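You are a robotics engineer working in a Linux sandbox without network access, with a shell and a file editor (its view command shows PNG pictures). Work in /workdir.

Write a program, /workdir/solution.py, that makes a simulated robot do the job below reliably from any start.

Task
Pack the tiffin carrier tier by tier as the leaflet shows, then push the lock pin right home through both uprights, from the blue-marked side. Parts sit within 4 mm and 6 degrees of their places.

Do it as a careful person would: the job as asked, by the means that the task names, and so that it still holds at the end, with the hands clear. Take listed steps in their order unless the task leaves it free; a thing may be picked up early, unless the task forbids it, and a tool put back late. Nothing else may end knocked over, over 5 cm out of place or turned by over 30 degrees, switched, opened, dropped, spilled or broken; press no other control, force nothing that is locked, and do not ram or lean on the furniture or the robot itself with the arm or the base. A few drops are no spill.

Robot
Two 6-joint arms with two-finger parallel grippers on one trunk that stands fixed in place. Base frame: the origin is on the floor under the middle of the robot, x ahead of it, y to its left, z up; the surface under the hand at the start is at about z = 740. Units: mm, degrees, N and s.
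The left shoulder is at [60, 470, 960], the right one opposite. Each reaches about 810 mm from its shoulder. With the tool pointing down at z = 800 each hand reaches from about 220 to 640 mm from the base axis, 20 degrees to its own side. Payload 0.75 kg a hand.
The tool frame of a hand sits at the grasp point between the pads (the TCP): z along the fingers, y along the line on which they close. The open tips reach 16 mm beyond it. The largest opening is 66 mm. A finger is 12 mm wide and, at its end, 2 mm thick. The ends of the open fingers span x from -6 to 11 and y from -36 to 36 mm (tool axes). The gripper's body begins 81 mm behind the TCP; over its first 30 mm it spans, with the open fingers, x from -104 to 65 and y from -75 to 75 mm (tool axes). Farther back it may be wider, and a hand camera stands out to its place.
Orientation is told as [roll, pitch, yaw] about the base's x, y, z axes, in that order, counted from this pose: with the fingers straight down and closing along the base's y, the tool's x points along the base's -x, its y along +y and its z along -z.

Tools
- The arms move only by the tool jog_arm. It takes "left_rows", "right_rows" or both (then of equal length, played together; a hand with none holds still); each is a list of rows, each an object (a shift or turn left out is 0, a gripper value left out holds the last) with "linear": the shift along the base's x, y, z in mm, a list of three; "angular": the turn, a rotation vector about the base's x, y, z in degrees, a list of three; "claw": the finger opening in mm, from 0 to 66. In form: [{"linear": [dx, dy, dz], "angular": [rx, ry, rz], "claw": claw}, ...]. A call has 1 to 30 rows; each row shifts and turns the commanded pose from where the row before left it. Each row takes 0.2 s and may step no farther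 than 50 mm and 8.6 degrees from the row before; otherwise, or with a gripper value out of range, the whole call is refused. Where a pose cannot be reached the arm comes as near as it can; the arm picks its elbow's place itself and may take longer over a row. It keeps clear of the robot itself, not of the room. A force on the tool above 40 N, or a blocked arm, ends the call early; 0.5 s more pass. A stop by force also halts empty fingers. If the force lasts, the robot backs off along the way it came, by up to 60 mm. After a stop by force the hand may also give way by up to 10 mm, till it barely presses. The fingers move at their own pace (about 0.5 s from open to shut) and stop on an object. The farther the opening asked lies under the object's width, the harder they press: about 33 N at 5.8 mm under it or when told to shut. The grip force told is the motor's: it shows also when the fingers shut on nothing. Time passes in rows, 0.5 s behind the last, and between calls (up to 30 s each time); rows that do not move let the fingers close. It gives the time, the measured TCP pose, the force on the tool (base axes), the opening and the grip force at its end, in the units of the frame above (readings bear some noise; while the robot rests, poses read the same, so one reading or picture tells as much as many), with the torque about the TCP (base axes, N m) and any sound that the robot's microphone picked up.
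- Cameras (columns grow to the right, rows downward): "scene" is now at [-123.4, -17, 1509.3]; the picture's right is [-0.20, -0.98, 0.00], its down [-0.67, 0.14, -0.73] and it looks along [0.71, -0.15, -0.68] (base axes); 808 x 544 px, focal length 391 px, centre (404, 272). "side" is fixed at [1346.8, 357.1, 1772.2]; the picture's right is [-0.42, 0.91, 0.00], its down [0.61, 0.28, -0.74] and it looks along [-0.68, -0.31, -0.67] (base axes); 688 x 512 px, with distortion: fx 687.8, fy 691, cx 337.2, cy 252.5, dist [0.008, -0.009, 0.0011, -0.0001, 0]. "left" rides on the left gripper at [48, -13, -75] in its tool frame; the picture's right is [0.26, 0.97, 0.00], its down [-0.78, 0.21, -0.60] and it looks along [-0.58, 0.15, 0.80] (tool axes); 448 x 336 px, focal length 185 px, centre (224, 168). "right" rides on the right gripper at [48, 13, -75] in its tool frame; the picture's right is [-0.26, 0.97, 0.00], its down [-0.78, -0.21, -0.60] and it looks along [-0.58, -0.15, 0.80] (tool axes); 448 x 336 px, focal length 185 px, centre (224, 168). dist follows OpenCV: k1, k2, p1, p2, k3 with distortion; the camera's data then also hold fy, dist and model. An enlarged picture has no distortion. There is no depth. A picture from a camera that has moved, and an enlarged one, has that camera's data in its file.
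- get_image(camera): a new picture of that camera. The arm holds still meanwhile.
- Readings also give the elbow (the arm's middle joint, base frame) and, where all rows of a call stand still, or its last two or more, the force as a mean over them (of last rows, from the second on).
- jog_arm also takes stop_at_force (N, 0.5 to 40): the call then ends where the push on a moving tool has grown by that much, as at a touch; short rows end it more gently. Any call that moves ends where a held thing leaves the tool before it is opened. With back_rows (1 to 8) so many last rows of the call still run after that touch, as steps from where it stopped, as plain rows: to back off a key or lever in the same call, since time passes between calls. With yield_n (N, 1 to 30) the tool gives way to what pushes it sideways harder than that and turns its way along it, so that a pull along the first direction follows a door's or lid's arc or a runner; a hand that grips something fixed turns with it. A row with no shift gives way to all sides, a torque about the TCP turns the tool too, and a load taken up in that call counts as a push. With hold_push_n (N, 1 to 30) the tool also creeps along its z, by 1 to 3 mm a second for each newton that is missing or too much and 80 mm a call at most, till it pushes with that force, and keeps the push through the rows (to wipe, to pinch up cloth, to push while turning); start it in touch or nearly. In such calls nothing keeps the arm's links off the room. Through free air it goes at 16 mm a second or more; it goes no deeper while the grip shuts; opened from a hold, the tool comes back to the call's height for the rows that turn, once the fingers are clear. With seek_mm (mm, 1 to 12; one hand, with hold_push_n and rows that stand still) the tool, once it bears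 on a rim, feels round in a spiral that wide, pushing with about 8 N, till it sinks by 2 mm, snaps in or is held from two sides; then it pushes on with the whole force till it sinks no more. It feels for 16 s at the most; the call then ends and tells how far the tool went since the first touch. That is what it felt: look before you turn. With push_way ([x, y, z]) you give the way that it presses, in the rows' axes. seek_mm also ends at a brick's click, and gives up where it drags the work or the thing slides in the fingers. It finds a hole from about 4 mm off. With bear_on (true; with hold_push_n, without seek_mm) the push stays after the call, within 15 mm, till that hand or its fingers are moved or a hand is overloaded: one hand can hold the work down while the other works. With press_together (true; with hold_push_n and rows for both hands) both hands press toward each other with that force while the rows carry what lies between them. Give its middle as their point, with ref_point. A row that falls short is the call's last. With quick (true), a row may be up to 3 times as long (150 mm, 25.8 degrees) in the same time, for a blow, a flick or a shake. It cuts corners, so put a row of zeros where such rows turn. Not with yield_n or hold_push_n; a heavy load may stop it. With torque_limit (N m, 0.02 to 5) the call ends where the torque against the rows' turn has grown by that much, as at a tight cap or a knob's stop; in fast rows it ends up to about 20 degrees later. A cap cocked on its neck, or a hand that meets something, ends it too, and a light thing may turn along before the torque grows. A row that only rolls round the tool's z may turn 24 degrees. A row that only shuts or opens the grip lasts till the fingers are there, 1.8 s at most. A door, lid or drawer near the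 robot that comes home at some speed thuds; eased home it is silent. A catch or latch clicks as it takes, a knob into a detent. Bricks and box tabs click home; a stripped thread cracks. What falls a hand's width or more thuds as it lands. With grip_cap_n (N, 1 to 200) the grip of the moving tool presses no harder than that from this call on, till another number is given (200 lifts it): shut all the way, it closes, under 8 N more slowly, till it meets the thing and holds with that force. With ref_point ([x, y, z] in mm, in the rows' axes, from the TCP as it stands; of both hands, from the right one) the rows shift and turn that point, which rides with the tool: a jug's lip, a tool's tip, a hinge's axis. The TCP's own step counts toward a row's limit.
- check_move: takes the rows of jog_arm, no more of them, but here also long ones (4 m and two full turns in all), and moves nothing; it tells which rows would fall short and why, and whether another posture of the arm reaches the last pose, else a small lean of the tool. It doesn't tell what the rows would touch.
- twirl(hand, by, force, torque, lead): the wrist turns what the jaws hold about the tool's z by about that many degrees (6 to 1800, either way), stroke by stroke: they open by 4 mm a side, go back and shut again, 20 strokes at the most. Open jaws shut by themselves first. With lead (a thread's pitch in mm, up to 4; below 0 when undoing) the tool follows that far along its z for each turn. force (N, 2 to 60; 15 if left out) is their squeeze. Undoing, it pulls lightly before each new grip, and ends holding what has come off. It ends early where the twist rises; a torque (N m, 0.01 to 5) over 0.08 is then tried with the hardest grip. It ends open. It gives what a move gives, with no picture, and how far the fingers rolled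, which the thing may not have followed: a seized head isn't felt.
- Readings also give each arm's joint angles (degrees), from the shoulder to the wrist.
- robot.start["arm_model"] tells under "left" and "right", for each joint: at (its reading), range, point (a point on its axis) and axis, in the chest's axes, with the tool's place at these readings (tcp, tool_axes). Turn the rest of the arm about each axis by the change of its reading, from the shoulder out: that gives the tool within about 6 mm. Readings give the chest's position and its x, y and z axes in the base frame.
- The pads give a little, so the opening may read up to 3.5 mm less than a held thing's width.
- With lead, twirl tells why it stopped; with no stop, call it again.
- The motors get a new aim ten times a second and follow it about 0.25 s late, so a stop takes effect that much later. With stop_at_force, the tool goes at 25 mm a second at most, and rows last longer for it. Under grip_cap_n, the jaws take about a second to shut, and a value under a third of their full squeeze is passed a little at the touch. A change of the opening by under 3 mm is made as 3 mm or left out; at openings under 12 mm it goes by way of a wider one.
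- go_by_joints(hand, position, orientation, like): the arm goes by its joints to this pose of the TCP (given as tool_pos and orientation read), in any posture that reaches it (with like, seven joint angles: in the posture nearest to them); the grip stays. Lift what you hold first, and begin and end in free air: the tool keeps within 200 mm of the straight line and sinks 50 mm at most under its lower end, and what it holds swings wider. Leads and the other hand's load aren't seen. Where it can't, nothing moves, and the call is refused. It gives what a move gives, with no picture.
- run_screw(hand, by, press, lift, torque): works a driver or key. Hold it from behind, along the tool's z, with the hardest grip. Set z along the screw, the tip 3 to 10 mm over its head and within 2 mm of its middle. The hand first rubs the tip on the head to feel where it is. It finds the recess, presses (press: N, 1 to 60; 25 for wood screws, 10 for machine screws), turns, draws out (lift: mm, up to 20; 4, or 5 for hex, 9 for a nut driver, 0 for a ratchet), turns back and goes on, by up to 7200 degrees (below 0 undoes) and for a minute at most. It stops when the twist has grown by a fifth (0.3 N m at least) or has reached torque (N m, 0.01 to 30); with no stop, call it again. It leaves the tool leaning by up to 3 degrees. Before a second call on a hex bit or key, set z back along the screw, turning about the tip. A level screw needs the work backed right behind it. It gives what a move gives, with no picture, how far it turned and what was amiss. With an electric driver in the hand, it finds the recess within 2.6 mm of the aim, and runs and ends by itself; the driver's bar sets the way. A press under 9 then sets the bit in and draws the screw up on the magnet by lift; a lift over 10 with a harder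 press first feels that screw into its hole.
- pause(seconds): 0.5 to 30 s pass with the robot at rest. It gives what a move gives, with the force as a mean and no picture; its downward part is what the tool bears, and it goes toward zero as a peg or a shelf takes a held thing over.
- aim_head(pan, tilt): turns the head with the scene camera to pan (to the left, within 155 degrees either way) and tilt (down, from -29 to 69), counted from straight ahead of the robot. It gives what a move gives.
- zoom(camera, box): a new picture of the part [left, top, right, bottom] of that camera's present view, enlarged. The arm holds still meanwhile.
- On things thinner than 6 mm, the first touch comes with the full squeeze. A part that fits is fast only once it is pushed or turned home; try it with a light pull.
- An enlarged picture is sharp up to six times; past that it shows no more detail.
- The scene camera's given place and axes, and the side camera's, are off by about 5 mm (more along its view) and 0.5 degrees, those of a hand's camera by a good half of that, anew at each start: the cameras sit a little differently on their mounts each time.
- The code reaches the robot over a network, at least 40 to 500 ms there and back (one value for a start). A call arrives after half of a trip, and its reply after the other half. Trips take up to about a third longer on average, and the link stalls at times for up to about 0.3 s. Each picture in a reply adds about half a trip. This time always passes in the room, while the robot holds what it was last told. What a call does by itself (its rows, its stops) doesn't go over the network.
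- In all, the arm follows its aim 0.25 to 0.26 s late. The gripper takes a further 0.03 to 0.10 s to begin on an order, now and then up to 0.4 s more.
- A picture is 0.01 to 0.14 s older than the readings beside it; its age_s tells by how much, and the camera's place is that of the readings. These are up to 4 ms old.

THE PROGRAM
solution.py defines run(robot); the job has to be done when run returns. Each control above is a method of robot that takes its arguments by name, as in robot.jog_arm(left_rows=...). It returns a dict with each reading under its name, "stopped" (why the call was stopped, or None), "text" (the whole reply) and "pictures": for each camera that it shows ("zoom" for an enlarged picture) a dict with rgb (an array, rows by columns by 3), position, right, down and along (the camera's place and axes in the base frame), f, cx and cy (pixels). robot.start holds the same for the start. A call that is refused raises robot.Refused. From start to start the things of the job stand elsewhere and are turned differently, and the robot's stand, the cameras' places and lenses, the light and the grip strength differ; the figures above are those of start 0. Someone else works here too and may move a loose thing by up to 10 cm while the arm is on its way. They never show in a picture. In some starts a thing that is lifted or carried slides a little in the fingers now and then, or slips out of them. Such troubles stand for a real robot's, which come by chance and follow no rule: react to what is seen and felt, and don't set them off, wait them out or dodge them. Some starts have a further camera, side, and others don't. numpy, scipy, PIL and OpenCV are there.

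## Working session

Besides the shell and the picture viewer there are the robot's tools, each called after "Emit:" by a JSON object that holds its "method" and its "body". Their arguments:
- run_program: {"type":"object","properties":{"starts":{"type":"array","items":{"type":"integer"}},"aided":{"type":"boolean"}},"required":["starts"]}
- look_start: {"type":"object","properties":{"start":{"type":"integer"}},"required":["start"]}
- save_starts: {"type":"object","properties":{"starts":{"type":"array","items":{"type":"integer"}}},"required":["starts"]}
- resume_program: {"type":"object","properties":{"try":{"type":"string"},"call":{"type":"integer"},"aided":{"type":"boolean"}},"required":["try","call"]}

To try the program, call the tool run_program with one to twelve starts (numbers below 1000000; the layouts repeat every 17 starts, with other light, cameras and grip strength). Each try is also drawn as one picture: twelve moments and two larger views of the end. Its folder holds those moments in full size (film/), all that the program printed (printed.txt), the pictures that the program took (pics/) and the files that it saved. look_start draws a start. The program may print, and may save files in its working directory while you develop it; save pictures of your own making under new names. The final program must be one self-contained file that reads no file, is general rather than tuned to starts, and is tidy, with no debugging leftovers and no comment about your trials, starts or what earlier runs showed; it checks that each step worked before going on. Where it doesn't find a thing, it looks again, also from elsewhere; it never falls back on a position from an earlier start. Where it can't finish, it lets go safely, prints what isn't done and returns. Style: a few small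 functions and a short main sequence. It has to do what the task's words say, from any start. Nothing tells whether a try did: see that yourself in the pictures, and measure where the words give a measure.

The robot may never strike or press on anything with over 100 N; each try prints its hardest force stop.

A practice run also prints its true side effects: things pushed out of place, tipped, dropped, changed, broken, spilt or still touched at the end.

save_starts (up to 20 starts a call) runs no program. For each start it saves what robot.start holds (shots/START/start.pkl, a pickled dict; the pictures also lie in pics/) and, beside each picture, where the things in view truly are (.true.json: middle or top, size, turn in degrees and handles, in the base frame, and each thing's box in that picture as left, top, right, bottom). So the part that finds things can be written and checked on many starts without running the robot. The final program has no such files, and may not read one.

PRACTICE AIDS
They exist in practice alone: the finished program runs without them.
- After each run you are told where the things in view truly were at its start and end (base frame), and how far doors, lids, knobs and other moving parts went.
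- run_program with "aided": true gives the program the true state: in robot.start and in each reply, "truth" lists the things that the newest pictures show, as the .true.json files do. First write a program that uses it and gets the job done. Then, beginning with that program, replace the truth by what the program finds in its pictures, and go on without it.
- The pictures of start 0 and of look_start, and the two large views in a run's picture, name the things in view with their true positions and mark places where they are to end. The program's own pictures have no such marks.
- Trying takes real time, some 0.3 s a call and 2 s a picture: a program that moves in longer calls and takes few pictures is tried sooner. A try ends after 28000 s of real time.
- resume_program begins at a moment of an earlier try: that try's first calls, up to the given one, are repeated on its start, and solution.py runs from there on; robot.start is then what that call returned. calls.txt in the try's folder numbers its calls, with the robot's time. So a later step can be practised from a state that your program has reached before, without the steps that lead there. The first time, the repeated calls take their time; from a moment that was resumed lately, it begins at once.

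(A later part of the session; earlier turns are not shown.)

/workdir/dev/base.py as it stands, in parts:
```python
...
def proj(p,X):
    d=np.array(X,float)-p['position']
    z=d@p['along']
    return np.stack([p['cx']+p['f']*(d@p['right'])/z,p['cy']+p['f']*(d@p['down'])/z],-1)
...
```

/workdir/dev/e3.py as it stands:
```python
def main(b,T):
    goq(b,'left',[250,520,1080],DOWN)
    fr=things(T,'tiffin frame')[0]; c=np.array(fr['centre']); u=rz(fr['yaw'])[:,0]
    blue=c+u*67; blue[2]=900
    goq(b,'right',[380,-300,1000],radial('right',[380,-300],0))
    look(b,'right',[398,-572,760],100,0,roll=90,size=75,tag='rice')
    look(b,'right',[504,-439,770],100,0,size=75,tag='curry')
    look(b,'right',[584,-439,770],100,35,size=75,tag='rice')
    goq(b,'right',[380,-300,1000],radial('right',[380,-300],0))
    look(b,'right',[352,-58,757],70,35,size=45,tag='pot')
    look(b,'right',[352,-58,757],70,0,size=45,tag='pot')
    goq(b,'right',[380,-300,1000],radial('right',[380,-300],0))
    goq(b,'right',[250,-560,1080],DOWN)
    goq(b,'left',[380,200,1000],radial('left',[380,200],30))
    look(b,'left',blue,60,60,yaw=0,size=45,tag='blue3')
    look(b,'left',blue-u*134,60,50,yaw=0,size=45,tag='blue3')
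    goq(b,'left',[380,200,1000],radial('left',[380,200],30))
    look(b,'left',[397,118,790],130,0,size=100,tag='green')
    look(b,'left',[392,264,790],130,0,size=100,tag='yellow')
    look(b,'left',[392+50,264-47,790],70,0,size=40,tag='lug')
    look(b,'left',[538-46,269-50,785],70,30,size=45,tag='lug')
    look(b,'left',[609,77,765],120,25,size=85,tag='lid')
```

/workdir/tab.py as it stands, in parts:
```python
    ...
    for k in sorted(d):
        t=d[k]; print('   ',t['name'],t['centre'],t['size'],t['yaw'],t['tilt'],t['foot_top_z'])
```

View /workdir/pics/a.png

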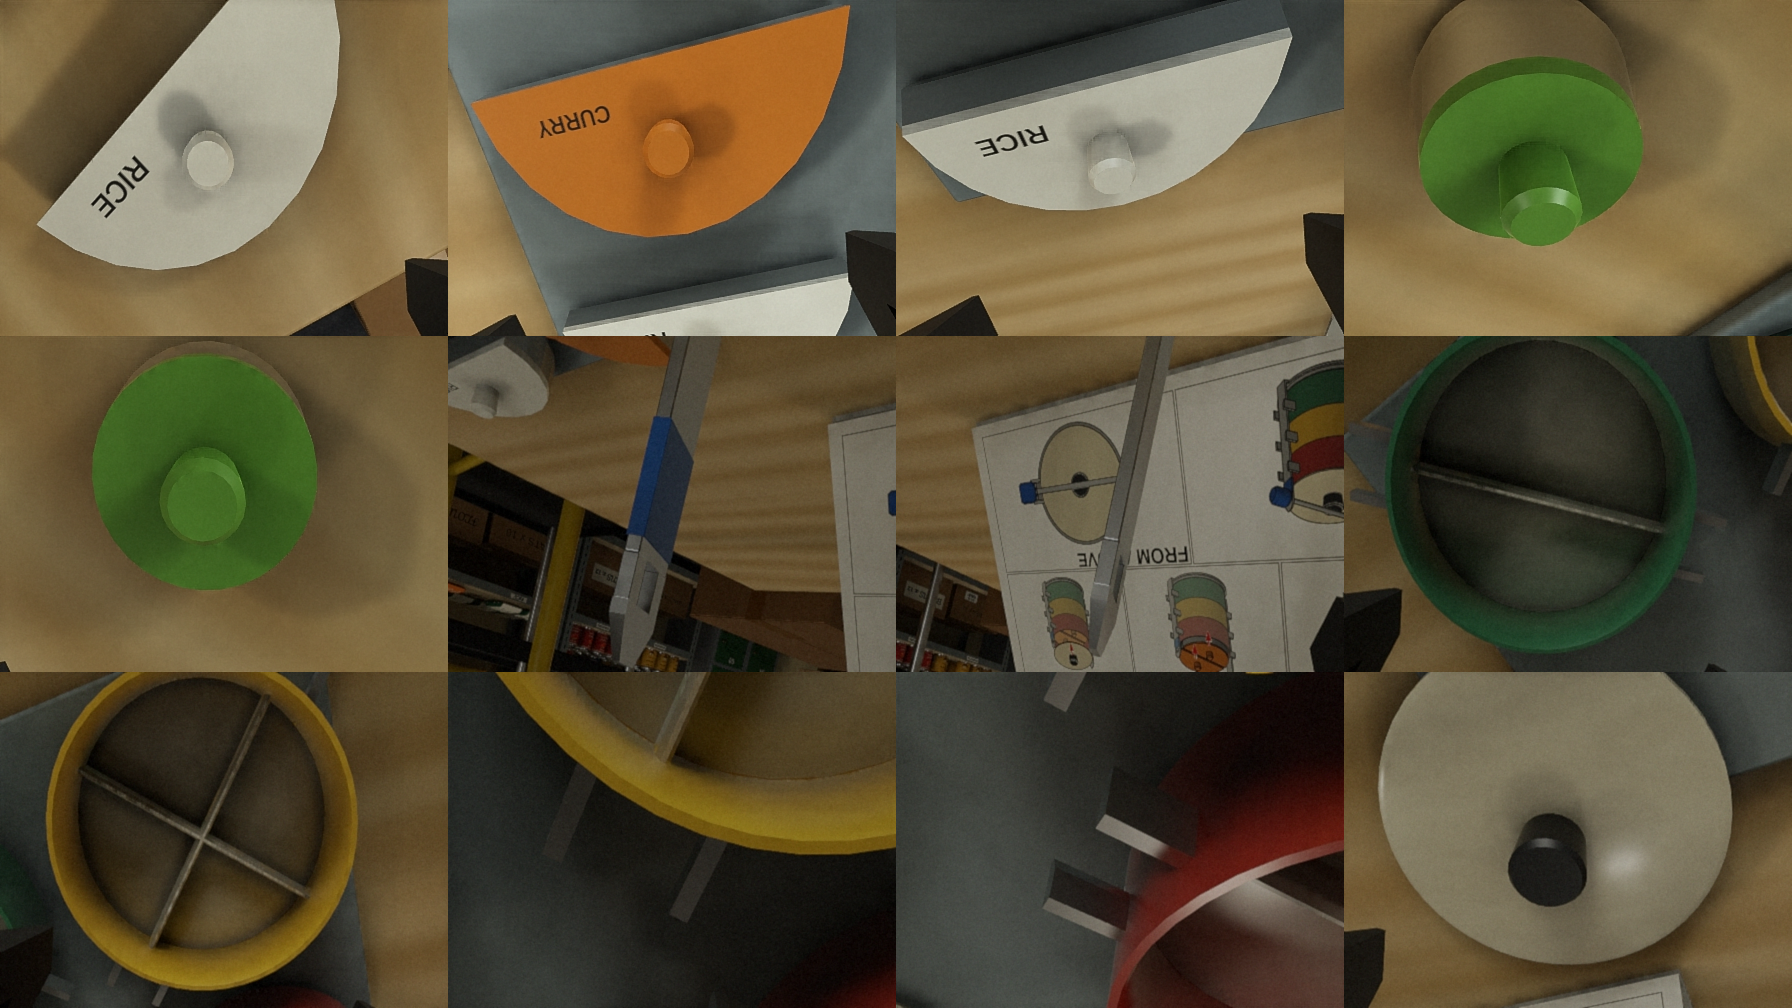

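```bash
cd /workdir; cat > dev/vis.py <<'E'
import numpy as np, cv2, json, pickle
from scipy.spatial import ConvexHull
from scipy.spatial.transform import Rotation as Rot
np.set_printoptions(precision=2,suppress=True,linewidth=200)
def rv(v): return Rot.from_rotvec(np.asarray(v,float),degrees=True).as_matrix()
def lg(R): return Rot.from_matrix(R).as_rotvec(degrees=True)
def pose(p=(0,0,0),R=np.eye(3)):
    T=np.eye(4); T[:3,:3]=R; T[:3,3]=p; return T
def rz(a): return rv([0,0,a])
inv=np.linalg.inv
def ap(T,P): return P@T[:3,:3].T+T[:3,3]
def nudge(T,d): return pose(T[:3,3]+d[:3],rv(d[3:])@T[:3,:3])
def campose(p):
    R=np.stack([p['right'],p['down'],p['along']],1); u,_,v=np.linalg.svd(R)
    return pose(p['position'],u@v)
def pix(p,X): return X[...,:2]/X[...,2:]*p['f']+[p['cx'],p['cy']]
def loadpic(f):
    p={k:(np.array(v) if isinstance(v,list) else v) for k,v in json.load(open(f[:-4]+'.json')).items()}
    p['rgb']=cv2.imread(f)[...,::-1].copy(); return p
class Shape:
    def __init__(s): s.P=[];s.T=[];s.r=[];s.V=[];s.name=[]
    def add(s,P,T,r=0,name=''):
        s.P.append(P);s.T.append(np.broadcast_to(T,P.shape));s.r.append(np.full(len(P),r,float));s.name+= [name]*len(P)
    def line(s,a,b,n,r=0,name=''):
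        a,b=np.array(a,float),np.array(b,float); t=(np.arange(n)[:,None]+.5)/n
        for k in ((r,-r) if r else (0,)): s.add(a+t*(b-a),(b-a)/np.linalg.norm(b-a),k,name)
    def ring(s,r,z,n,c=(0,0),name=''):
        a=np.arange(n)*2*np.pi/n
        s.add(np.c_[c[0]+r*np.cos(a),c[1]+r*np.sin(a),0*a+z],np.c_[-np.sin(a),np.cos(a),0*a],0,name)
    def solid(s,V): s.V.append(np.array(V,float))
    def box(s,x,y,z): s.solid([(a,b,c) for a in x for b in y for c in z])
    def cyl(s,r,z0,z1,c=(0,0),n=16): s.solid([(c[0]+r*np.cos(a),c[1]+r*np.sin(a),z) for a in np.arange(n)*2*np.pi/n for z in (z0,z1)])
    def tube(s,r0,r1,z0,z1,n=24):
        for k in range(n): s.solid([(r*np.cos(a),r*np.sin(a),z) for a in np.array([k-.1,k+1.1])*2*np.pi/n for r in (r0+.6,r1) for z in (z0,z1)])
    def done(s,solids=True):
        s.P,s.T,s.r=np.concatenate(s.P),np.concatenate(s.T),np.concatenate(s.r); s.name=np.array(s.name)
        if solids:
            E=[np.unique(ConvexHull(v).equations.round(5),axis=0) for v in s.V]
            s.E=np.concatenate(E).astype(np.float32); s.i=np.cumsum([0]+[len(e) for e in E[:-1]])
        return s
    def points(s,eye):
        v=eye-s.P; v-=s.T*(v*s.T).sum(1,keepdims=True); D=np.linalg.norm(v,axis=1,keepdims=True); v/=D
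        k=s.r[:,None]/D
        return s.P+s.r[:,None]*(np.cross(s.T,v)*np.sqrt(np.maximum(0,1-k*k))+v*k)
    def hides(s,P,eye,skin=.35):
        a=(P.astype(np.float32)@s.E[:,:3].T+s.E[:,3]+skin); b=(s.E[:,:3]@eye+s.E[:,3]+skin).astype(np.float32)
        with np.errstate(all='ignore'): t=a/(a-b)
        t0=np.maximum.reduceat(np.where(a>0,np.where(b>0,2,t),0),s.i,1)
        t1=np.minimum.reduceat(np.where((b>0)&(a<=0),t,1),s.i,1)
        return (t0<t1).any(1)
D0=dict(fR=64,fH=8,fr=58,fr2=58,fF=3,u0=64.5,u1=70.5,uw=10,uT=179,uS=170,ut=4,hz=162,hw=5,hh=5,b0=128,b1=152,
 tR=60,tr=57,tH=48,tF=4,tB=3,dH=20,dw=1.2,l1=76,ly0=12,ly1=15,lz1=42,lz0=33,
 bR=55,bc=3,bH=22,bL=20,bk=26,kr=7,kH=34,kc=1,pR=21,pH=22,pL=19.5,
 lR=60,lH=9,lk=11,lT=26,lK=11,lc=1.5,sr=3,hr=12,hL=26,hc=3,tl=6,tp=1.5)
def frame(d):
    s=Shape(); s.ring(d['fR'],d['fH'],60,name='fo'); s.ring(d['fR'],0,60,name='fb'); s.ring(d['fr'],d['fH'],60,name='fi'); s.ring(d['fr2'],d['fF'],60,name='ff')
    s.cyl(d['fR'],0,d['fF'],n=24); s.tube(d['fr'],d['fR'],0,d['fH'])
    for k in (1,-1):
        for x in (k*d['u0'],k*d['u1']):
            for j in (1,-1):
                s.line((x,j*d['uw'],10),(x,j*d['uw'],d['uS']),32,name='u')
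                s.line((x,j*d['uw'],d['uS']),(x,j*d['ut'],d['uT']),4,name='us')
                s.line((x,j*d['hw'],d['hz']-d['hh']),(x,j*d['hw'],d['hz']+d['hh']),4,name='h')
                s.line((x,-d['hw'],d['hz']+j*d['hh']),(x,d['hw'],d['hz']+j*d['hh']),4,name='h')
            s.line((x,-d['ut'],d['uT']),(x,d['ut'],d['uT']),3,name='ut')
            if k>0:
                for z in (d['b0'],d['b1']): s.line((x,-d['uw'],z),(x,d['uw'],z),6,name='b')
        for j in (1,-1):
            s.line((k*d['u0'],j*d['ut'],d['uT']),(k*d['u1'],j*d['ut'],d['uT']),2,name='ut')
            s.box((k*d['u0'],k*d['u1']),(j*d['hw'],j*d['uw']),(d['hz']-8,d['hz']+7))
        s.box((k*d['u0'],k*d['u1']),(-d['uw'],d['uw']),(0,d['hz']-d['hh']))
        s.solid([(k*x,j*y,z) for x in (d['u0'],d['u1']) for j in (1,-1) for y,z in ((d['uw'],d['hz']+d['hh']),(d['uw'],d['uS']),(d['ut'],d['uT']))])
    return s
def tier(d,cross=False):
    s=Shape(); s.ring(d['tR'],d['tH'],72,name='to'); s.ring(d['tr'],d['tH'],72,name='ti'); s.ring(d['tR'],d['tB'],60,name='tb'); s.ring(d['tr'],d['tF'],60,name='tf')
    s.line((0,0,d['tB']),(0,0,d['tH']),8,d['tR'],name='tl')
    s.cyl(d['tr'],0,d['tF'],n=24); s.tube(d['tr'],d['tR'],d['tB'],d['tH'])
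    for j in (1,-1):
        s.line((-56,j*d['dw'],d['dH']),(56,j*d['dw'],d['dH']),20,name='d')
        if cross: s.line((j*d['dw'],-56,d['dH']),(j*d['dw'],56,d['dH']),20,name='d')
        for k in (1,-1):
            for y in (d['ly0'],d['ly1']):
                s.line((k*60,j*y,d['lz1']),(k*d['l1'],j*y,d['lz1']),5,name='l')
            s.line((k*60,j*d['ly1'],d['lz0']),(k*d['l1'],j*d['ly1'],d['lz0']),5,name='lb')
            s.line((k*d['l1'],j*d['ly0'],d['lz1']),(k*d['l1'],j*d['ly1'],d['lz1']),1,name='le')
            s.line((k*d['l1'],j*d['ly1'],d['lz0']),(k*d['l1'],j*d['ly1'],d['lz1']),3,name='le')
            s.box((k*58,k*d['l1']),(j*d['ly0'],j*d['ly1']),(d['lz0'],d['lz1']))
    s.box((-57,57),(-d['dw'],d['dw']),(0,d['dH']))
    if cross: s.box((-d['dw'],d['dw']),(-57,57),(0,d['dH']))
    return s
def knob(s,d,c,z0):
    s.ring(d['kr']-d['kc'],d['kH'],16,c,name='kt'); s.ring(d['kr'],d['kH']-d['kc'],16,c,name='kc'); s.ring(d['kr'],z0,12,c,name='kb')
    s.line((*c,z0),(*c,d['kH']-d['kc']),4,d['kr'],name='kl'); s.cyl(d['kr'],z0,d['kH']-d['kc'],c)
def box(d):
    s=Shape(); a0=np.arcsin(d['bc']/d['bR']); a=np.linspace(a0,np.pi-a0,13); V=np.c_[np.cos(a),np.sin(a)]*d['bR']
    for z,nm in ((d['bH'],'bt'),(d['bL'],'bl'),(0,'bb')):
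        for i in range(13): s.line((*V[i-1],z),(*V[i],z),4 if i else 24,name=nm)
    s.solid([(*v,z) for v in V for z in (0,d['bH'])]); knob(s,d,(0,d['bk']),d['bH']); return s
def pot(d):
    s=Shape(); s.ring(d['pR'],d['pH'],48,name='pt'); s.ring(d['pR'],d['pL'],48,name='pl'); s.ring(d['pR'],0,24,name='pb'); s.line((0,0,3),(0,0,d['pH']),5,d['pR'],name='ps')
    s.cyl(d['pR'],0,d['pH'],n=24); knob(s,d,(0,0),d['pH']); return s
def lid(d):
    s=Shape(); s.ring(d['lR'],d['lH'],90,name='lo'); s.ring(d['lk']-d['lc'],d['lT'],24,name='lt'); s.ring(d['lk'],d['lT']-d['lc'],24,name='lc'); s.ring(d['lk'],d['lK'],24,name='lb')
    s.line((0,0,d['lK']),(0,0,d['lT']-d['lc']),5,d['lk'],name='ll'); s.cyl(d['lk'],0,d['lT']-d['lc']); s.cyl(d['lR'],d['lH']-2,d['lH'],n=24); return s
def pin(d):
    s=Shape(); L=d['hL']
    s.line((0,0,L),(0,0,182-d['tl']),40,d['sr'],name='s'); s.line((0,0,d['hc']),(0,0,L-d['hc']),8,d['hr'],name='hl')
    s.ring(d['hr']-d['hc'],0,24,name='h0'); s.ring(d['hr']-d['hc'],L,24,name='h1'); s.ring(d['tp'],182,8,name='tp')
    s.solid([(r*np.cos(a),r*np.sin(a),z) for a in np.arange(16)*np.pi/8 for r,z in ((d['hr']-d['hc'],0),(d['hr'],d['hc']),(d['hr'],L-d['hc']),(d['hr']-d['hc'],L))]); s.cyl(d['sr'],L,178,n=8)
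    return s
def finger(j,w):
    s=Shape(); s.line((0,0,0),(1,0,0),1)
    s.solid([(x*k,j*(w/2+y),z) for k in (1,-1) for x,z,ys in ((7,18,(-2,4)),(31,-48,(2,29)),(31,-60,(2,29)),(22,-75,(2,29))) for y in ys])
    return s.done()
MK={'tiffin frame':frame,'green tier':tier,'red tier':tier,'yellow tier':lambda d:tier(d,True),'rice box':box,'curry box':box,'chutney pot':pot,'tiffin lid':lid,'lock pin':pin}
def truepose(t):
    c=np.array(t['centre'],float); R=rz(t['yaw']); n=t['name']
    if n=='lock pin':
        R=R@rv([0,90,0]); return pose(c-R[:,2]*91,R)
    c[2]=t['foot_top_z'][0]
    if 'box' in n: c-=R[:,1]*29
    return pose(c,R)
MIX=np.array([[1/3,1/3,1/3],[.9,-.9,0],[.45,.45,-.9]],np.float32).T
def prep(p):
    if 'gx' in p: return p
    img=cv2.GaussianBlur(p['rgb'].astype(np.float32),(0,0),1.0)@MIX
    lev=(cv2.GaussianBlur(img[...,0],(0,0),5)+.3*img[...,0].mean())[...,None]
    p['gx']=cv2.Sobel(img,-1,1,0)/8/lev; p['gy']=cv2.Sobel(img,-1,0,1)/8/lev
    return p
def view(p,C,items,occ=(),margin=3):
    """visible samples: world points, tangents, (item, index)"""
    out=[]; eye=C[:3,3]; H,W=p['rgb'].shape[:2]
    for k,(s,T) in enumerate(items):
        P=ap(T,s.points(ap(inv(T),eye))); X=ap(inv(C),P); u=pix(p,X)
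        ok=np.flatnonzero((X[:,2]>10)&(u>margin).all(1)&(u<[W-margin,H-margin]).all(1))
        for s2,T2 in list(items)+list(occ):
            if len(ok): ok=ok[~s2.hides(ap(inv(T2),P[ok]),ap(inv(T2),eye))]
        out.append((P[ok],s.T[ok]@T[:3,:3].T,np.c_[np.full(len(ok),k),ok]))
    return [np.concatenate(o) for o in zip(*out)]
def normals(p,C,P,T):
    u=pix(p,ap(inv(C),P)); t=pix(p,ap(inv(C),P+T*.1))-u; t/=np.linalg.norm(t,axis=1,keepdims=True)+1e-9
    return u,np.c_[-t[:,1],t[:,0]]
def profile(p,u,n,K):
    t=np.c_[n[:,1],-n[:,0]]; o=np.arange(-K,K+1); g=0
    for a in (-2,0,2):
        m=(u[:,None]+a*t[:,None]+o[:,None]*n[:,None]-.5).astype(np.float32)
        g=g+cv2.remap(p['gx'],m,None,cv2.INTER_LINEAR)*n[:,None,:1]+cv2.remap(p['gy'],m,None,cv2.INTER_LINEAR)*n[:,None,1:]
    return np.linalg.norm(g/3,axis=2)
def match(p,u,n,sig):
    K=int(2.5*sig+2); g=profile(p,u,n,K)
    a,b,c=g[:,:-2],g[:,1:-1],g[:,2:]
    off=np.arange(-K+1,K)+np.clip(.5*(a-c)/(a-2*b+c-1e-9),-.5,.5)
    w=((b>=a)&(b>c))*b*b/(b*b+.02**2)*np.exp(-.5*(off/sig)**2)
    k=w.argmax(1); i=np.arange(len(u))
    return off[i,k],w[i,k]
def maps(p,sig):
    if ('m',sig) not in p:
        M=[]
        for a in np.arange(8)*np.pi/8:
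            g=np.linalg.norm(p['gx']*np.float32(np.cos(a))+p['gy']*np.float32(np.sin(a)),axis=2); M.append(g)
        M=np.array(M); top=M.max(0); M=(M/(top+1e-6))**8*top**2/(top**2+.025**2)
        p['m',sig]=np.array([cv2.GaussianBlur(m,(0,0),sig)-cv2.GaussianBlur(m,(0,0),sig*3)*.5 for m in M])
    return p['m',sig]
def cem(p,C,P,T,mid,L,rng,M=1500,sigs=(8,5,3,2)):
    """search a rigid motion of the points about mid; L: 6x6 root of the prior"""
    H,W=p['rgb'].shape[:2]; _,n=normals(p,C,P,T); b=(np.round(np.arctan2(n[:,1],n[:,0])/np.pi*8).astype(int))%8
    mu=np.zeros(6); S=np.eye(6)
    for sig in np.repeat(sigs,2):
        z=rng.multivariate_normal(mu,S,M); d=z@L.T
        X=(P-mid)@rv(d[:,3:]).transpose(0,2,1)+(mid+d[:,:3]-C[:3,3])[:,None]
        u=pix(p,X@C[:3,:3]).astype(int)
        sc=maps(p,float(sig))[b,u[...,1].clip(0,H-1),u[...,0].clip(0,W-1)].mean(1)
        sc=sc-.004*sc.max()*(z*z).sum(1)
        e=z[np.argsort(-sc)[:M//30]]; mu=e.mean(0); S=np.cov(e.T)*1.5+1e-6*np.eye(6)
    return mu@L.T
def draw(p,C,items,occ=(),scale=2,f=None):
    im=p['rgb'].astype(float); im=(np.clip(im/np.percentile(im,98),0,1)**.8*255).astype(np.uint8)
    im=cv2.resize(im,None,fx=scale,fy=scale,interpolation=cv2.INTER_CUBIC)
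    P,T,_=view(p,C,items,occ)
    if len(P):
        for u in pix(p,ap(inv(C),P))*scale-.5: cv2.circle(im,tuple(int(v) for v in np.round(u*16)),18,(255,0,255),-1,cv2.LINE_AA,4)
    if f: cv2.imwrite(f,im[...,::-1])
    return im
def tile(ims,cols,f):
    h=max(i.shape[0] for i in ims); w=max(i.shape[1] for i in ims)
    W=np.zeros((h*((len(ims)+cols-1)//cols),w*cols,3),np.uint8)
    for k,i in enumerate(ims): W[k//cols*h:k//cols*h+i.shape[0],k%cols*w:k%cols*w+i.shape[1]]=i
    cv2.imwrite(f,W[...,::-1])
E
cat > dev/an2.py <<'E'
import sys; sys.path.insert(0,'dev')
from vis import *
import glob
TR=[t for t in json.load(open('shots/0/pics/000_scene.true.json'))['things'] if t['name'] in MK]
items=[(MK[t['name']](D0).done(),truepose(t)) for t in TR]
ims=[]
for f in ['runs/003_start0/pics/%03d_zoom.png'%k for k in (8,9,13,15)]:
    p=prep(loadpic(f)); C=campose(p)
    P,T,_=view(p,C,items)
    d=cem(p,C,P,T,P.mean(0),np.diag([8,8,8,.3,.3,.3]),np.random.default_rng(0)); print(d)
    M=nudge(pose(P.mean(0)),d)@inv(pose(P.mean(0)))
    ims.append(draw(p,inv(M)@C,items,scale=1))
tile(ims,2,'pics/a.png')
E
time python3 dev/an2.py
```

```text
[ -0.82   2.74 -12.44   0.06   0.15  -0.41]
[ 0.31  3.69 -7.73  0.29 -0.09 -0.24]
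[-4.93  2.24 -6.69  0.22 -0.1  -0.45]
[-3.81  3.72 -8.25  0.1   0.13 -0.23]
real	0m5.601s
user	0m5.103s
sys	0m0.546s
```

View /workdir/pics/a.png

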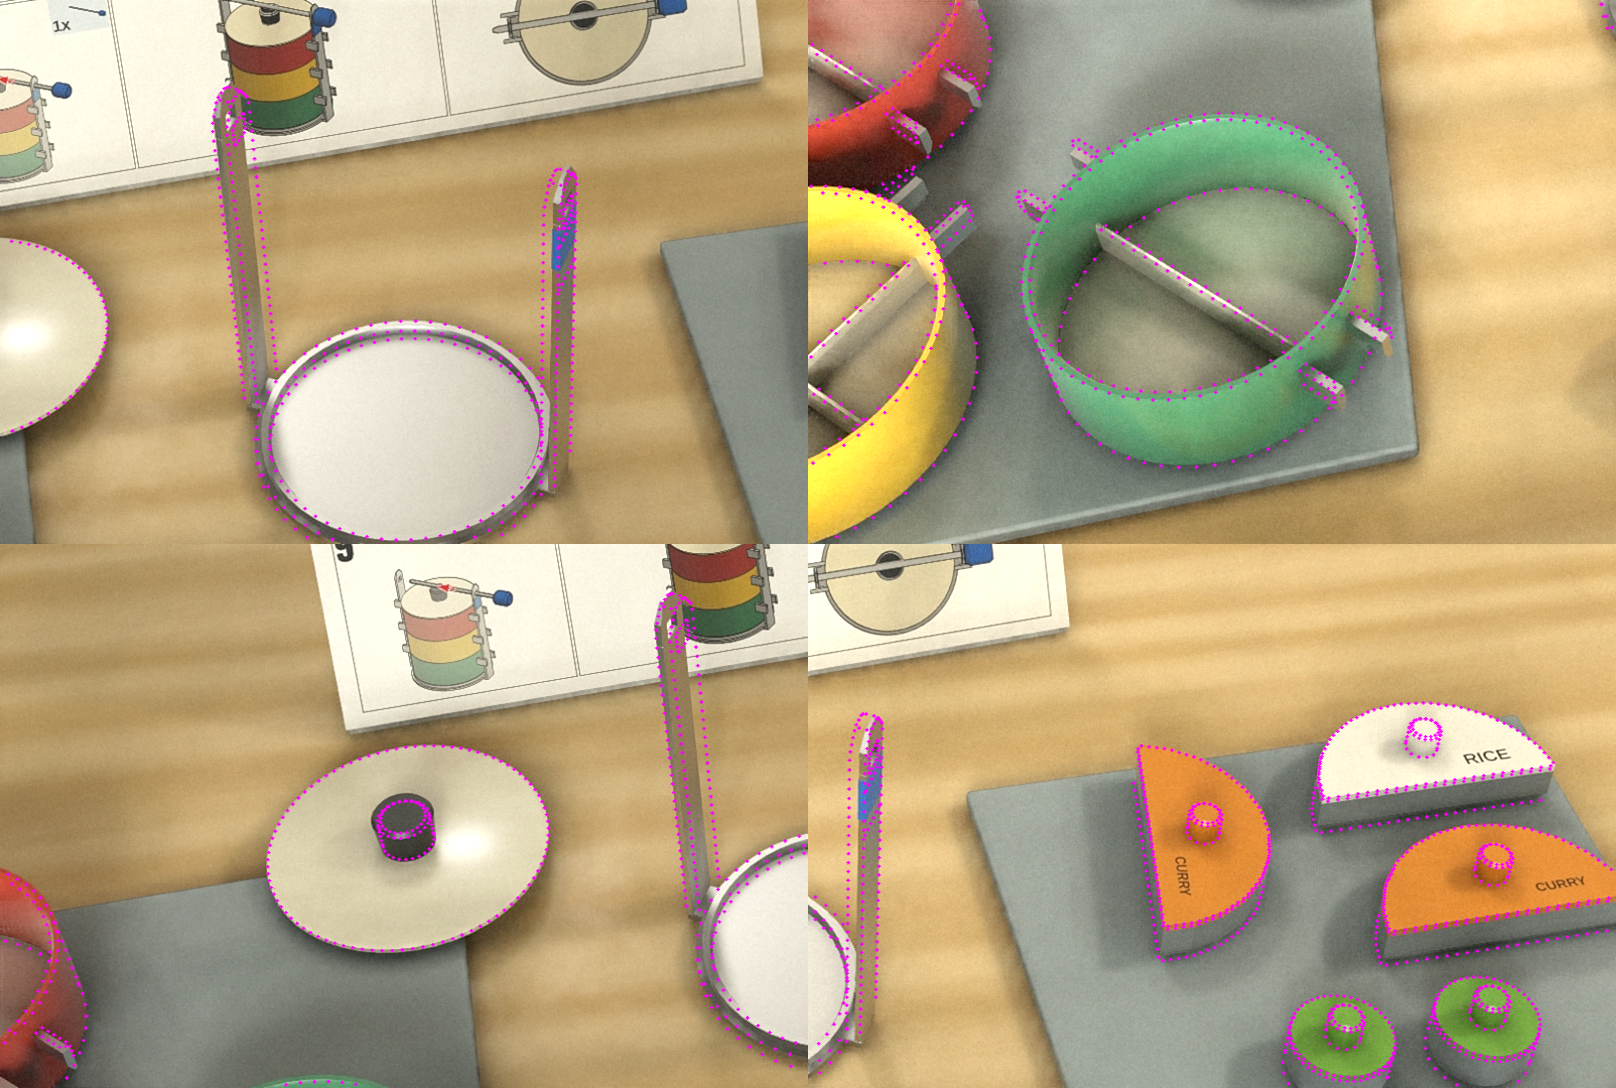

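```bash
cd /workdir; cat > dev/ba.py <<'E'
import sys; sys.path.insert(0,'dev')
from vis import *
import glob,os
TR=[t for t in json.load(open('shots/0/pics/000_scene.true.json'))['things'] if t['name'] in MK]
D=dict(D0,u0=66.5,u1=70.5,uw=9,hz=164,lk=12,lH=6,lK=9,tB=4,tF=5)
CAM={'right':pose([48,13,-75],np.array([[-.26,.97,0],[-.78,-.21,-.6],[-.58,-.15,.8]]).T),'left':pose([48,-13,-75],np.array([[.26,.97,0],[-.78,.21,-.6],[-.58,.15,.8]]).T)}
for c in CAM.values():
    u,_,v=np.linalg.svd(c[:3,:3]); c[:3,:3]=u@v
def build(D,solids=True):
    S={n:f(D).done(solids) for n,f in MK.items()}; return S
FING=[finger(1,66),finger(-1,66)]
def camfit(ps,C,items,h,sigs=(4,3,2,1.5,1.5)):
    for sig in sigs:
        A=np.diag(1/np.array([10,10,10,3,3,3.])**2); b=np.zeros(6); sc=[]
        for p in ps:
            occ=[(f,C@inv(CAM[h])) for f in FING] if h else []
            P,T,_=view(p,C,items,occ)
            if not len(P): continue
            u,n=normals(p,C,P,T); o,w=match(p,u,n,sig*(1 if p is ps[0] else 1.5))
            J=np.stack([((pix(p,ap(inv(nudge(C,e*.01)),P))-u)*n).sum(1)*100 for e in np.eye(6)],1)
            A+=J.T@(J*w[:,None]); b+=J.T@(w*o); sc.append(w.mean())
        C=nudge(C,np.linalg.solve(A,b))
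    return C,sc
if __name__=='__main__':
    S=build(D); poses=[truepose(t) for t in TR]; items=[(S[t['name']],T) for t,T in zip(TR,poses)]
    G=[]
    ps=[prep(loadpic('runs/003_start0/pics/%03d_zoom.png'%k)) for k in (16,8,9,10,12,13,14,15)]
    C=campose(ps[0]); C=nudge(C,np.array([3,-3,8,0,0,0.]))
    P,T,_=view(ps[0],C,items); d=cem(ps[0],C,P,T,P.mean(0),np.diag([8,8,8,.3,.3,.3]),np.random.default_rng(0))
    C=inv(nudge(pose(P.mean(0)),d)@inv(pose(P.mean(0))))@C
    C,_=camfit(ps[:1],C,items,None); C,sc=camfit(ps,C,items,None,(10,8,6,4,3,2,2)); G.append([ps,C,None]); print(C[:3,3]-ps[0]['position'],lg(C[:3,:3]@campose(ps[0])[:3,:3].T),sc)
    for run in ('007','009'):
        F=sorted(glob.glob(f'runs/{run}_start0/pics/*.png'))
        for f,g in zip(F,F[1:]):
            if g.endswith('zoom.png') and '000' not in os.path.basename(f):
                h='left' if 'left' in f else 'right'; ps=[prep(loadpic(f)),prep(loadpic(g))]; C0=campose(ps[0]); best=None
                occ=[(x,C0@inv(CAM[h])) for x in FING]
                P,T,_=view(ps[0],C0,items,occ)
                mid=ap(C0@inv(CAM[h]),np.array([0,0,-60.]))
                for seed in range(3):
                    d=cem(ps[0],C0,P,T,mid,np.diag([7,7,7,2.5,2.5,2.5]),np.random.default_rng(seed),sigs=(5,3,2,1.5))
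                    C=inv(nudge(pose(mid),d)@inv(pose(mid)))@C0
                    C,_=camfit(ps[:1],C,items,h,(2,1.5,1)); C,sc=camfit(ps,C,items,h)
                    if best is None or sum(sc)>sum(best[1]): best=C,sc
                C,sc=best; G.append([ps,C,h]); E=inv(C0@inv(CAM[h]))@C@inv(CAM[h])
                print(f[5:],E[:3,3],lg(E[:3,:3]),np.array(sc))
    for g in G:
        for p in g[0]:
            for k in [k for k in p if isinstance(k,tuple)]: del p[k]
    pickle.dump((G,poses,D),open('/tmp/ba.pkl','wb'))
E
time python3 dev/ba.py
cat > dev/ba2.py <<'E'
import sys; sys.path.insert(0,'dev')
from ba import *
G,poses,D=pickle.load(open('/tmp/ba.pkl','rb'))
for a in sys.argv[1:]:
    k,v=a.split('='); D[k]=float(v)
FIX={'uT','tH','kH','lT','tR','bR','pR','lR','fR'}
keys=[k for k in D if k not in FIX]; Dp=dict(D); P0=[truepose(t) for t in TR]
nk,no=len(keys),len(poses); N=nk+4*no+6*len(G)
for sig in (3,3,2.5,2,2,1.5,1.5,1.2):
    S=build(D); items=[(S[t['name']],T) for t,T in zip(TR,poses)]
    Sd=[build(dict(D,**{k:D[k]+.01}),False) for k in keys]
    A=np.zeros((N,N)); b=np.zeros(N); 
    for gi,(ps,C,h) in enumerate(G):
        occ=[(f,C@inv(CAM[h])) for f in FING] if h else []
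        for p in ps:
            P,T,I=view(p,C,items,occ)
            if not len(P): continue
            u,n=normals(p,C,P,T); o,w=match(p,u,n,sig); J=np.zeros((len(P),N))
            f=lambda Q,C=C,m=slice(None):((pix(p,ap(inv(C),Q))-u[m])*n[m]).sum(1)*100
            for j,e in enumerate(np.eye(6)): J[:,nk+4*no+6*gi+j]=f(P,nudge(C,e*.01))
            for k in np.unique(I[:,0]):
                m=I[:,0]==k; eye=ap(inv(poses[k]),C[:3,3]); nm=TR[k]['name']
                for j,e in enumerate(np.eye(6)[[0,1,2,5]]): J[m,nk+4*k+j]=f(ap(nudge(poses[k],e*.01)@inv(poses[k]),P[m]),C,m)
                for j in range(nk):
                    if not(np.array_equal(Sd[j][nm].P,S[nm].P) and np.array_equal(Sd[j][nm].r,S[nm].r)): J[m,j]=f(ap(poses[k],Sd[j][nm].points(eye)[I[m,1]]),C,m)
            A+=J.T@(J*w[:,None]); b+=J.T@(w*o)
    pr=np.r_[np.full(nk,1.),np.tile([30,30,3000,30],no),np.full(6*len(G),.01)]
    x0=np.r_[[Dp[k]-D[k] for k in keys],np.concatenate([np.r_[a[:3,3]-c[:3,3],lg(a[:3,:3]@c[:3,:3].T)[2]] for a,c in zip(P0,poses)]),np.zeros(6*len(G))]
    x=np.linalg.solve(A+np.diag(pr),b+pr*x0)
    for j,k in enumerate(keys): D[k]+=x[j]
    for k in range(no): d=x[nk+4*k:nk+4*k+4]; poses[k]=nudge(poses[k],np.r_[d[:3],0,0,d[3]])
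    for gi,g in enumerate(G): g[1]=nudge(g[1],x[nk+4*no+6*gi:][:6])
print({k:round(float(v),1) for k,v in D.items()})
print([(a[:3,3]-c[:3,3]).round(1).tolist() for a,c in zip(P0,poses)])
pickle.dump((G,poses,D),open('/tmp/ba.pkl','wb'))
S=build(D); items=[(S[t['name']],T) for t,T in zip(TR,poses)]
ims=[draw(ps[1],C,items,scale=1.5) for ps,C,h in G[1:]]
tile([ims[k] for k in (0,1,2,4,5,9,10,12,13)],3,'pics/a.png')
tile([ims[k] for k in (3,6,11,14,15,16,17,18)],3,'pics/b.png')
E
time python3 dev/ba2.py
```

```text
[-0.41 -3.6   6.69] [-0.2  -0.13  0.29] [np.float64(0.7055516692781135), np.float64(0.7084263324958627), np.float64(0.7619488797476961), np.float64(0.7499914966342279), np.float64(0.7490751218085826), np.float64(0.7446063107453006), np.float64(0.7431279743873523), np.float64(0.7721394916683817)]
007_start0/pics/005_right.png [ 7.1   5.35 -7.72] [-0.39  1.32  0.43] [0.81 0.75]
007_start0/pics/009_right.png [  0.15   8.87 -10.65] [-1.72 -0.19  0.45] [0.75 0.55]
007_start0/pics/014_right.png [-0.6   3.72 -7.98] [ 0.98 -1.73  0.66] [0.74 0.67]
007_start0/pics/019_right.png [-1.64 -0.15 -8.34] [ 0.99 -0.82  0.77] [0.73 0.71]
007_start0/pics/022_right.png [-0.86 -0.44 -7.02] [ 0.84 -1.07  0.53] [0.73 0.38]
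007_start0/pics/026_right.png [-2.92  1.03 -7.07] [ 1.27 -0.66  0.76] [0.72 0.33]
007_start0/pics/029_right.png [-0.35 -2.37 -5.85] [-0.33 -1.17  0.49] [0.85 0.84]
009_start0/pics/005_right.png [-1.08  0.13 -5.1 ] [-1.13 -0.24  0.37] [0.9  0.88]
009_start0/pics/009_right.png [-1.69  0.44 -6.23] [ 0.67 -0.65  0.96] [0.74 0.82]
009_start0/pics/013_right.png [-1.65  3.1  -9.22] [-0.02 -0.93  0.38] [0.67 0.63]
009_start0/pics/018_right.png [-2.59  6.18 -5.92] [-0.03 -1.42  0.25] [0.75 0.59]
009_start0/pics/022_right.png [-2.71  3.73 -6.2 ] [ 1.08 -1.16  0.95] [0.75 0.76]
009_start0/pics/030_left.png [8.41 1.56 8.27] [ 0.08  1.66 -0.11] [0.79 0.68]
009_start0/pics/033_left.png [4.72 0.74 8.01] [-0.32  2.31 -0.76] [0.75 0.61]
009_start0/pics/038_left.png [1.95 5.62 4.11] [-1.78  1.48 -1.6 ] [0.74 0.74]
009_start0/pics/042_left.png [1.41 3.83 4.04] [-1.74  1.46 -1.29] [0.77 0.76]
009_start0/pics/045_left.png [1.45 2.64 3.07] [-2.1   1.53 -1.36] [0.73 0.58]
009_start0/pics/049_left.png [3.43 0.45 5.48] [-0.06  1.75 -0.39] [0.66 0.47]
009_start0/pics/052_left.png [3.35 2.8  9.  ] [-1.07  1.48 -1.09] [0.79 0.81]
{'fR': 64.0, 'fH': 4.7, 'fr': 59.2, 'fr2': 57.1, 'fF': 2.9, 'u0': 67.6, 'u1': 70.5, 'uw': 8.8, 'uT': 179.0, 'uS': 171.2, 'ut': 3.9, 'hz': 163.7, 'hw': 4.4, 'hh': 4.4, 'b0': 127.2, 'b1': 152.3, 'tR': 60.0, 'tr': 57.9, 'tH': 48.0, 'tF': 3.6, 'tB': 4.9, 'dH': 19.6, 'dw': 0.8, 'l1': 75.6, 'ly0': 12.1, 'ly1': 14.3, 'lz1': 39.7, 'lz0': 26.9, 'bR': 55.0, 'bc': 2.6, 'bH': 21.9, 'bL': 19.0, 'bk': 25.9, 'kr': 7.2, 'kH': 34.0, 'kc': 1.2, 'pR': 21.0, 'pH': 21.2, 'pL': 19.1, 'lR': 60.0, 'lH': 6.5, 'lk': 11.9, 'lT': 26.0, 'lK': 8.9, 'lc': 0.2, 'sr': 1.7, 'hr': 10.2, 'hL': 26.1, 'hc': 1.0, 'tl': 6.0, 'tp': 2.0}
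[[0.1, -0.4, -0.0], [-0.1, -0.2, -0.0], [-0.6, 0.3, -0.0], [0.0, -0.7, -0.0], [-0.3, -0.2, -0.0], [-0.4, 0.0, 0.0], [-0.3, 0.0, -0.0], [-0.5, 0.2, -0.0], [0.2, 0.7, -0.0], [0.1, 0.0, 0.0], [0.1, 0.1, 0.0], [-0.4, -0.4, 0.0], [0.2, -0.1, 0.0], [1.9, 0.6, 0.0]]
real	0m43.160s
user	0m40.527s
sys	0m2.807s

real	0m12.259s
user	0m20.434s
sys	0m0.591s
```

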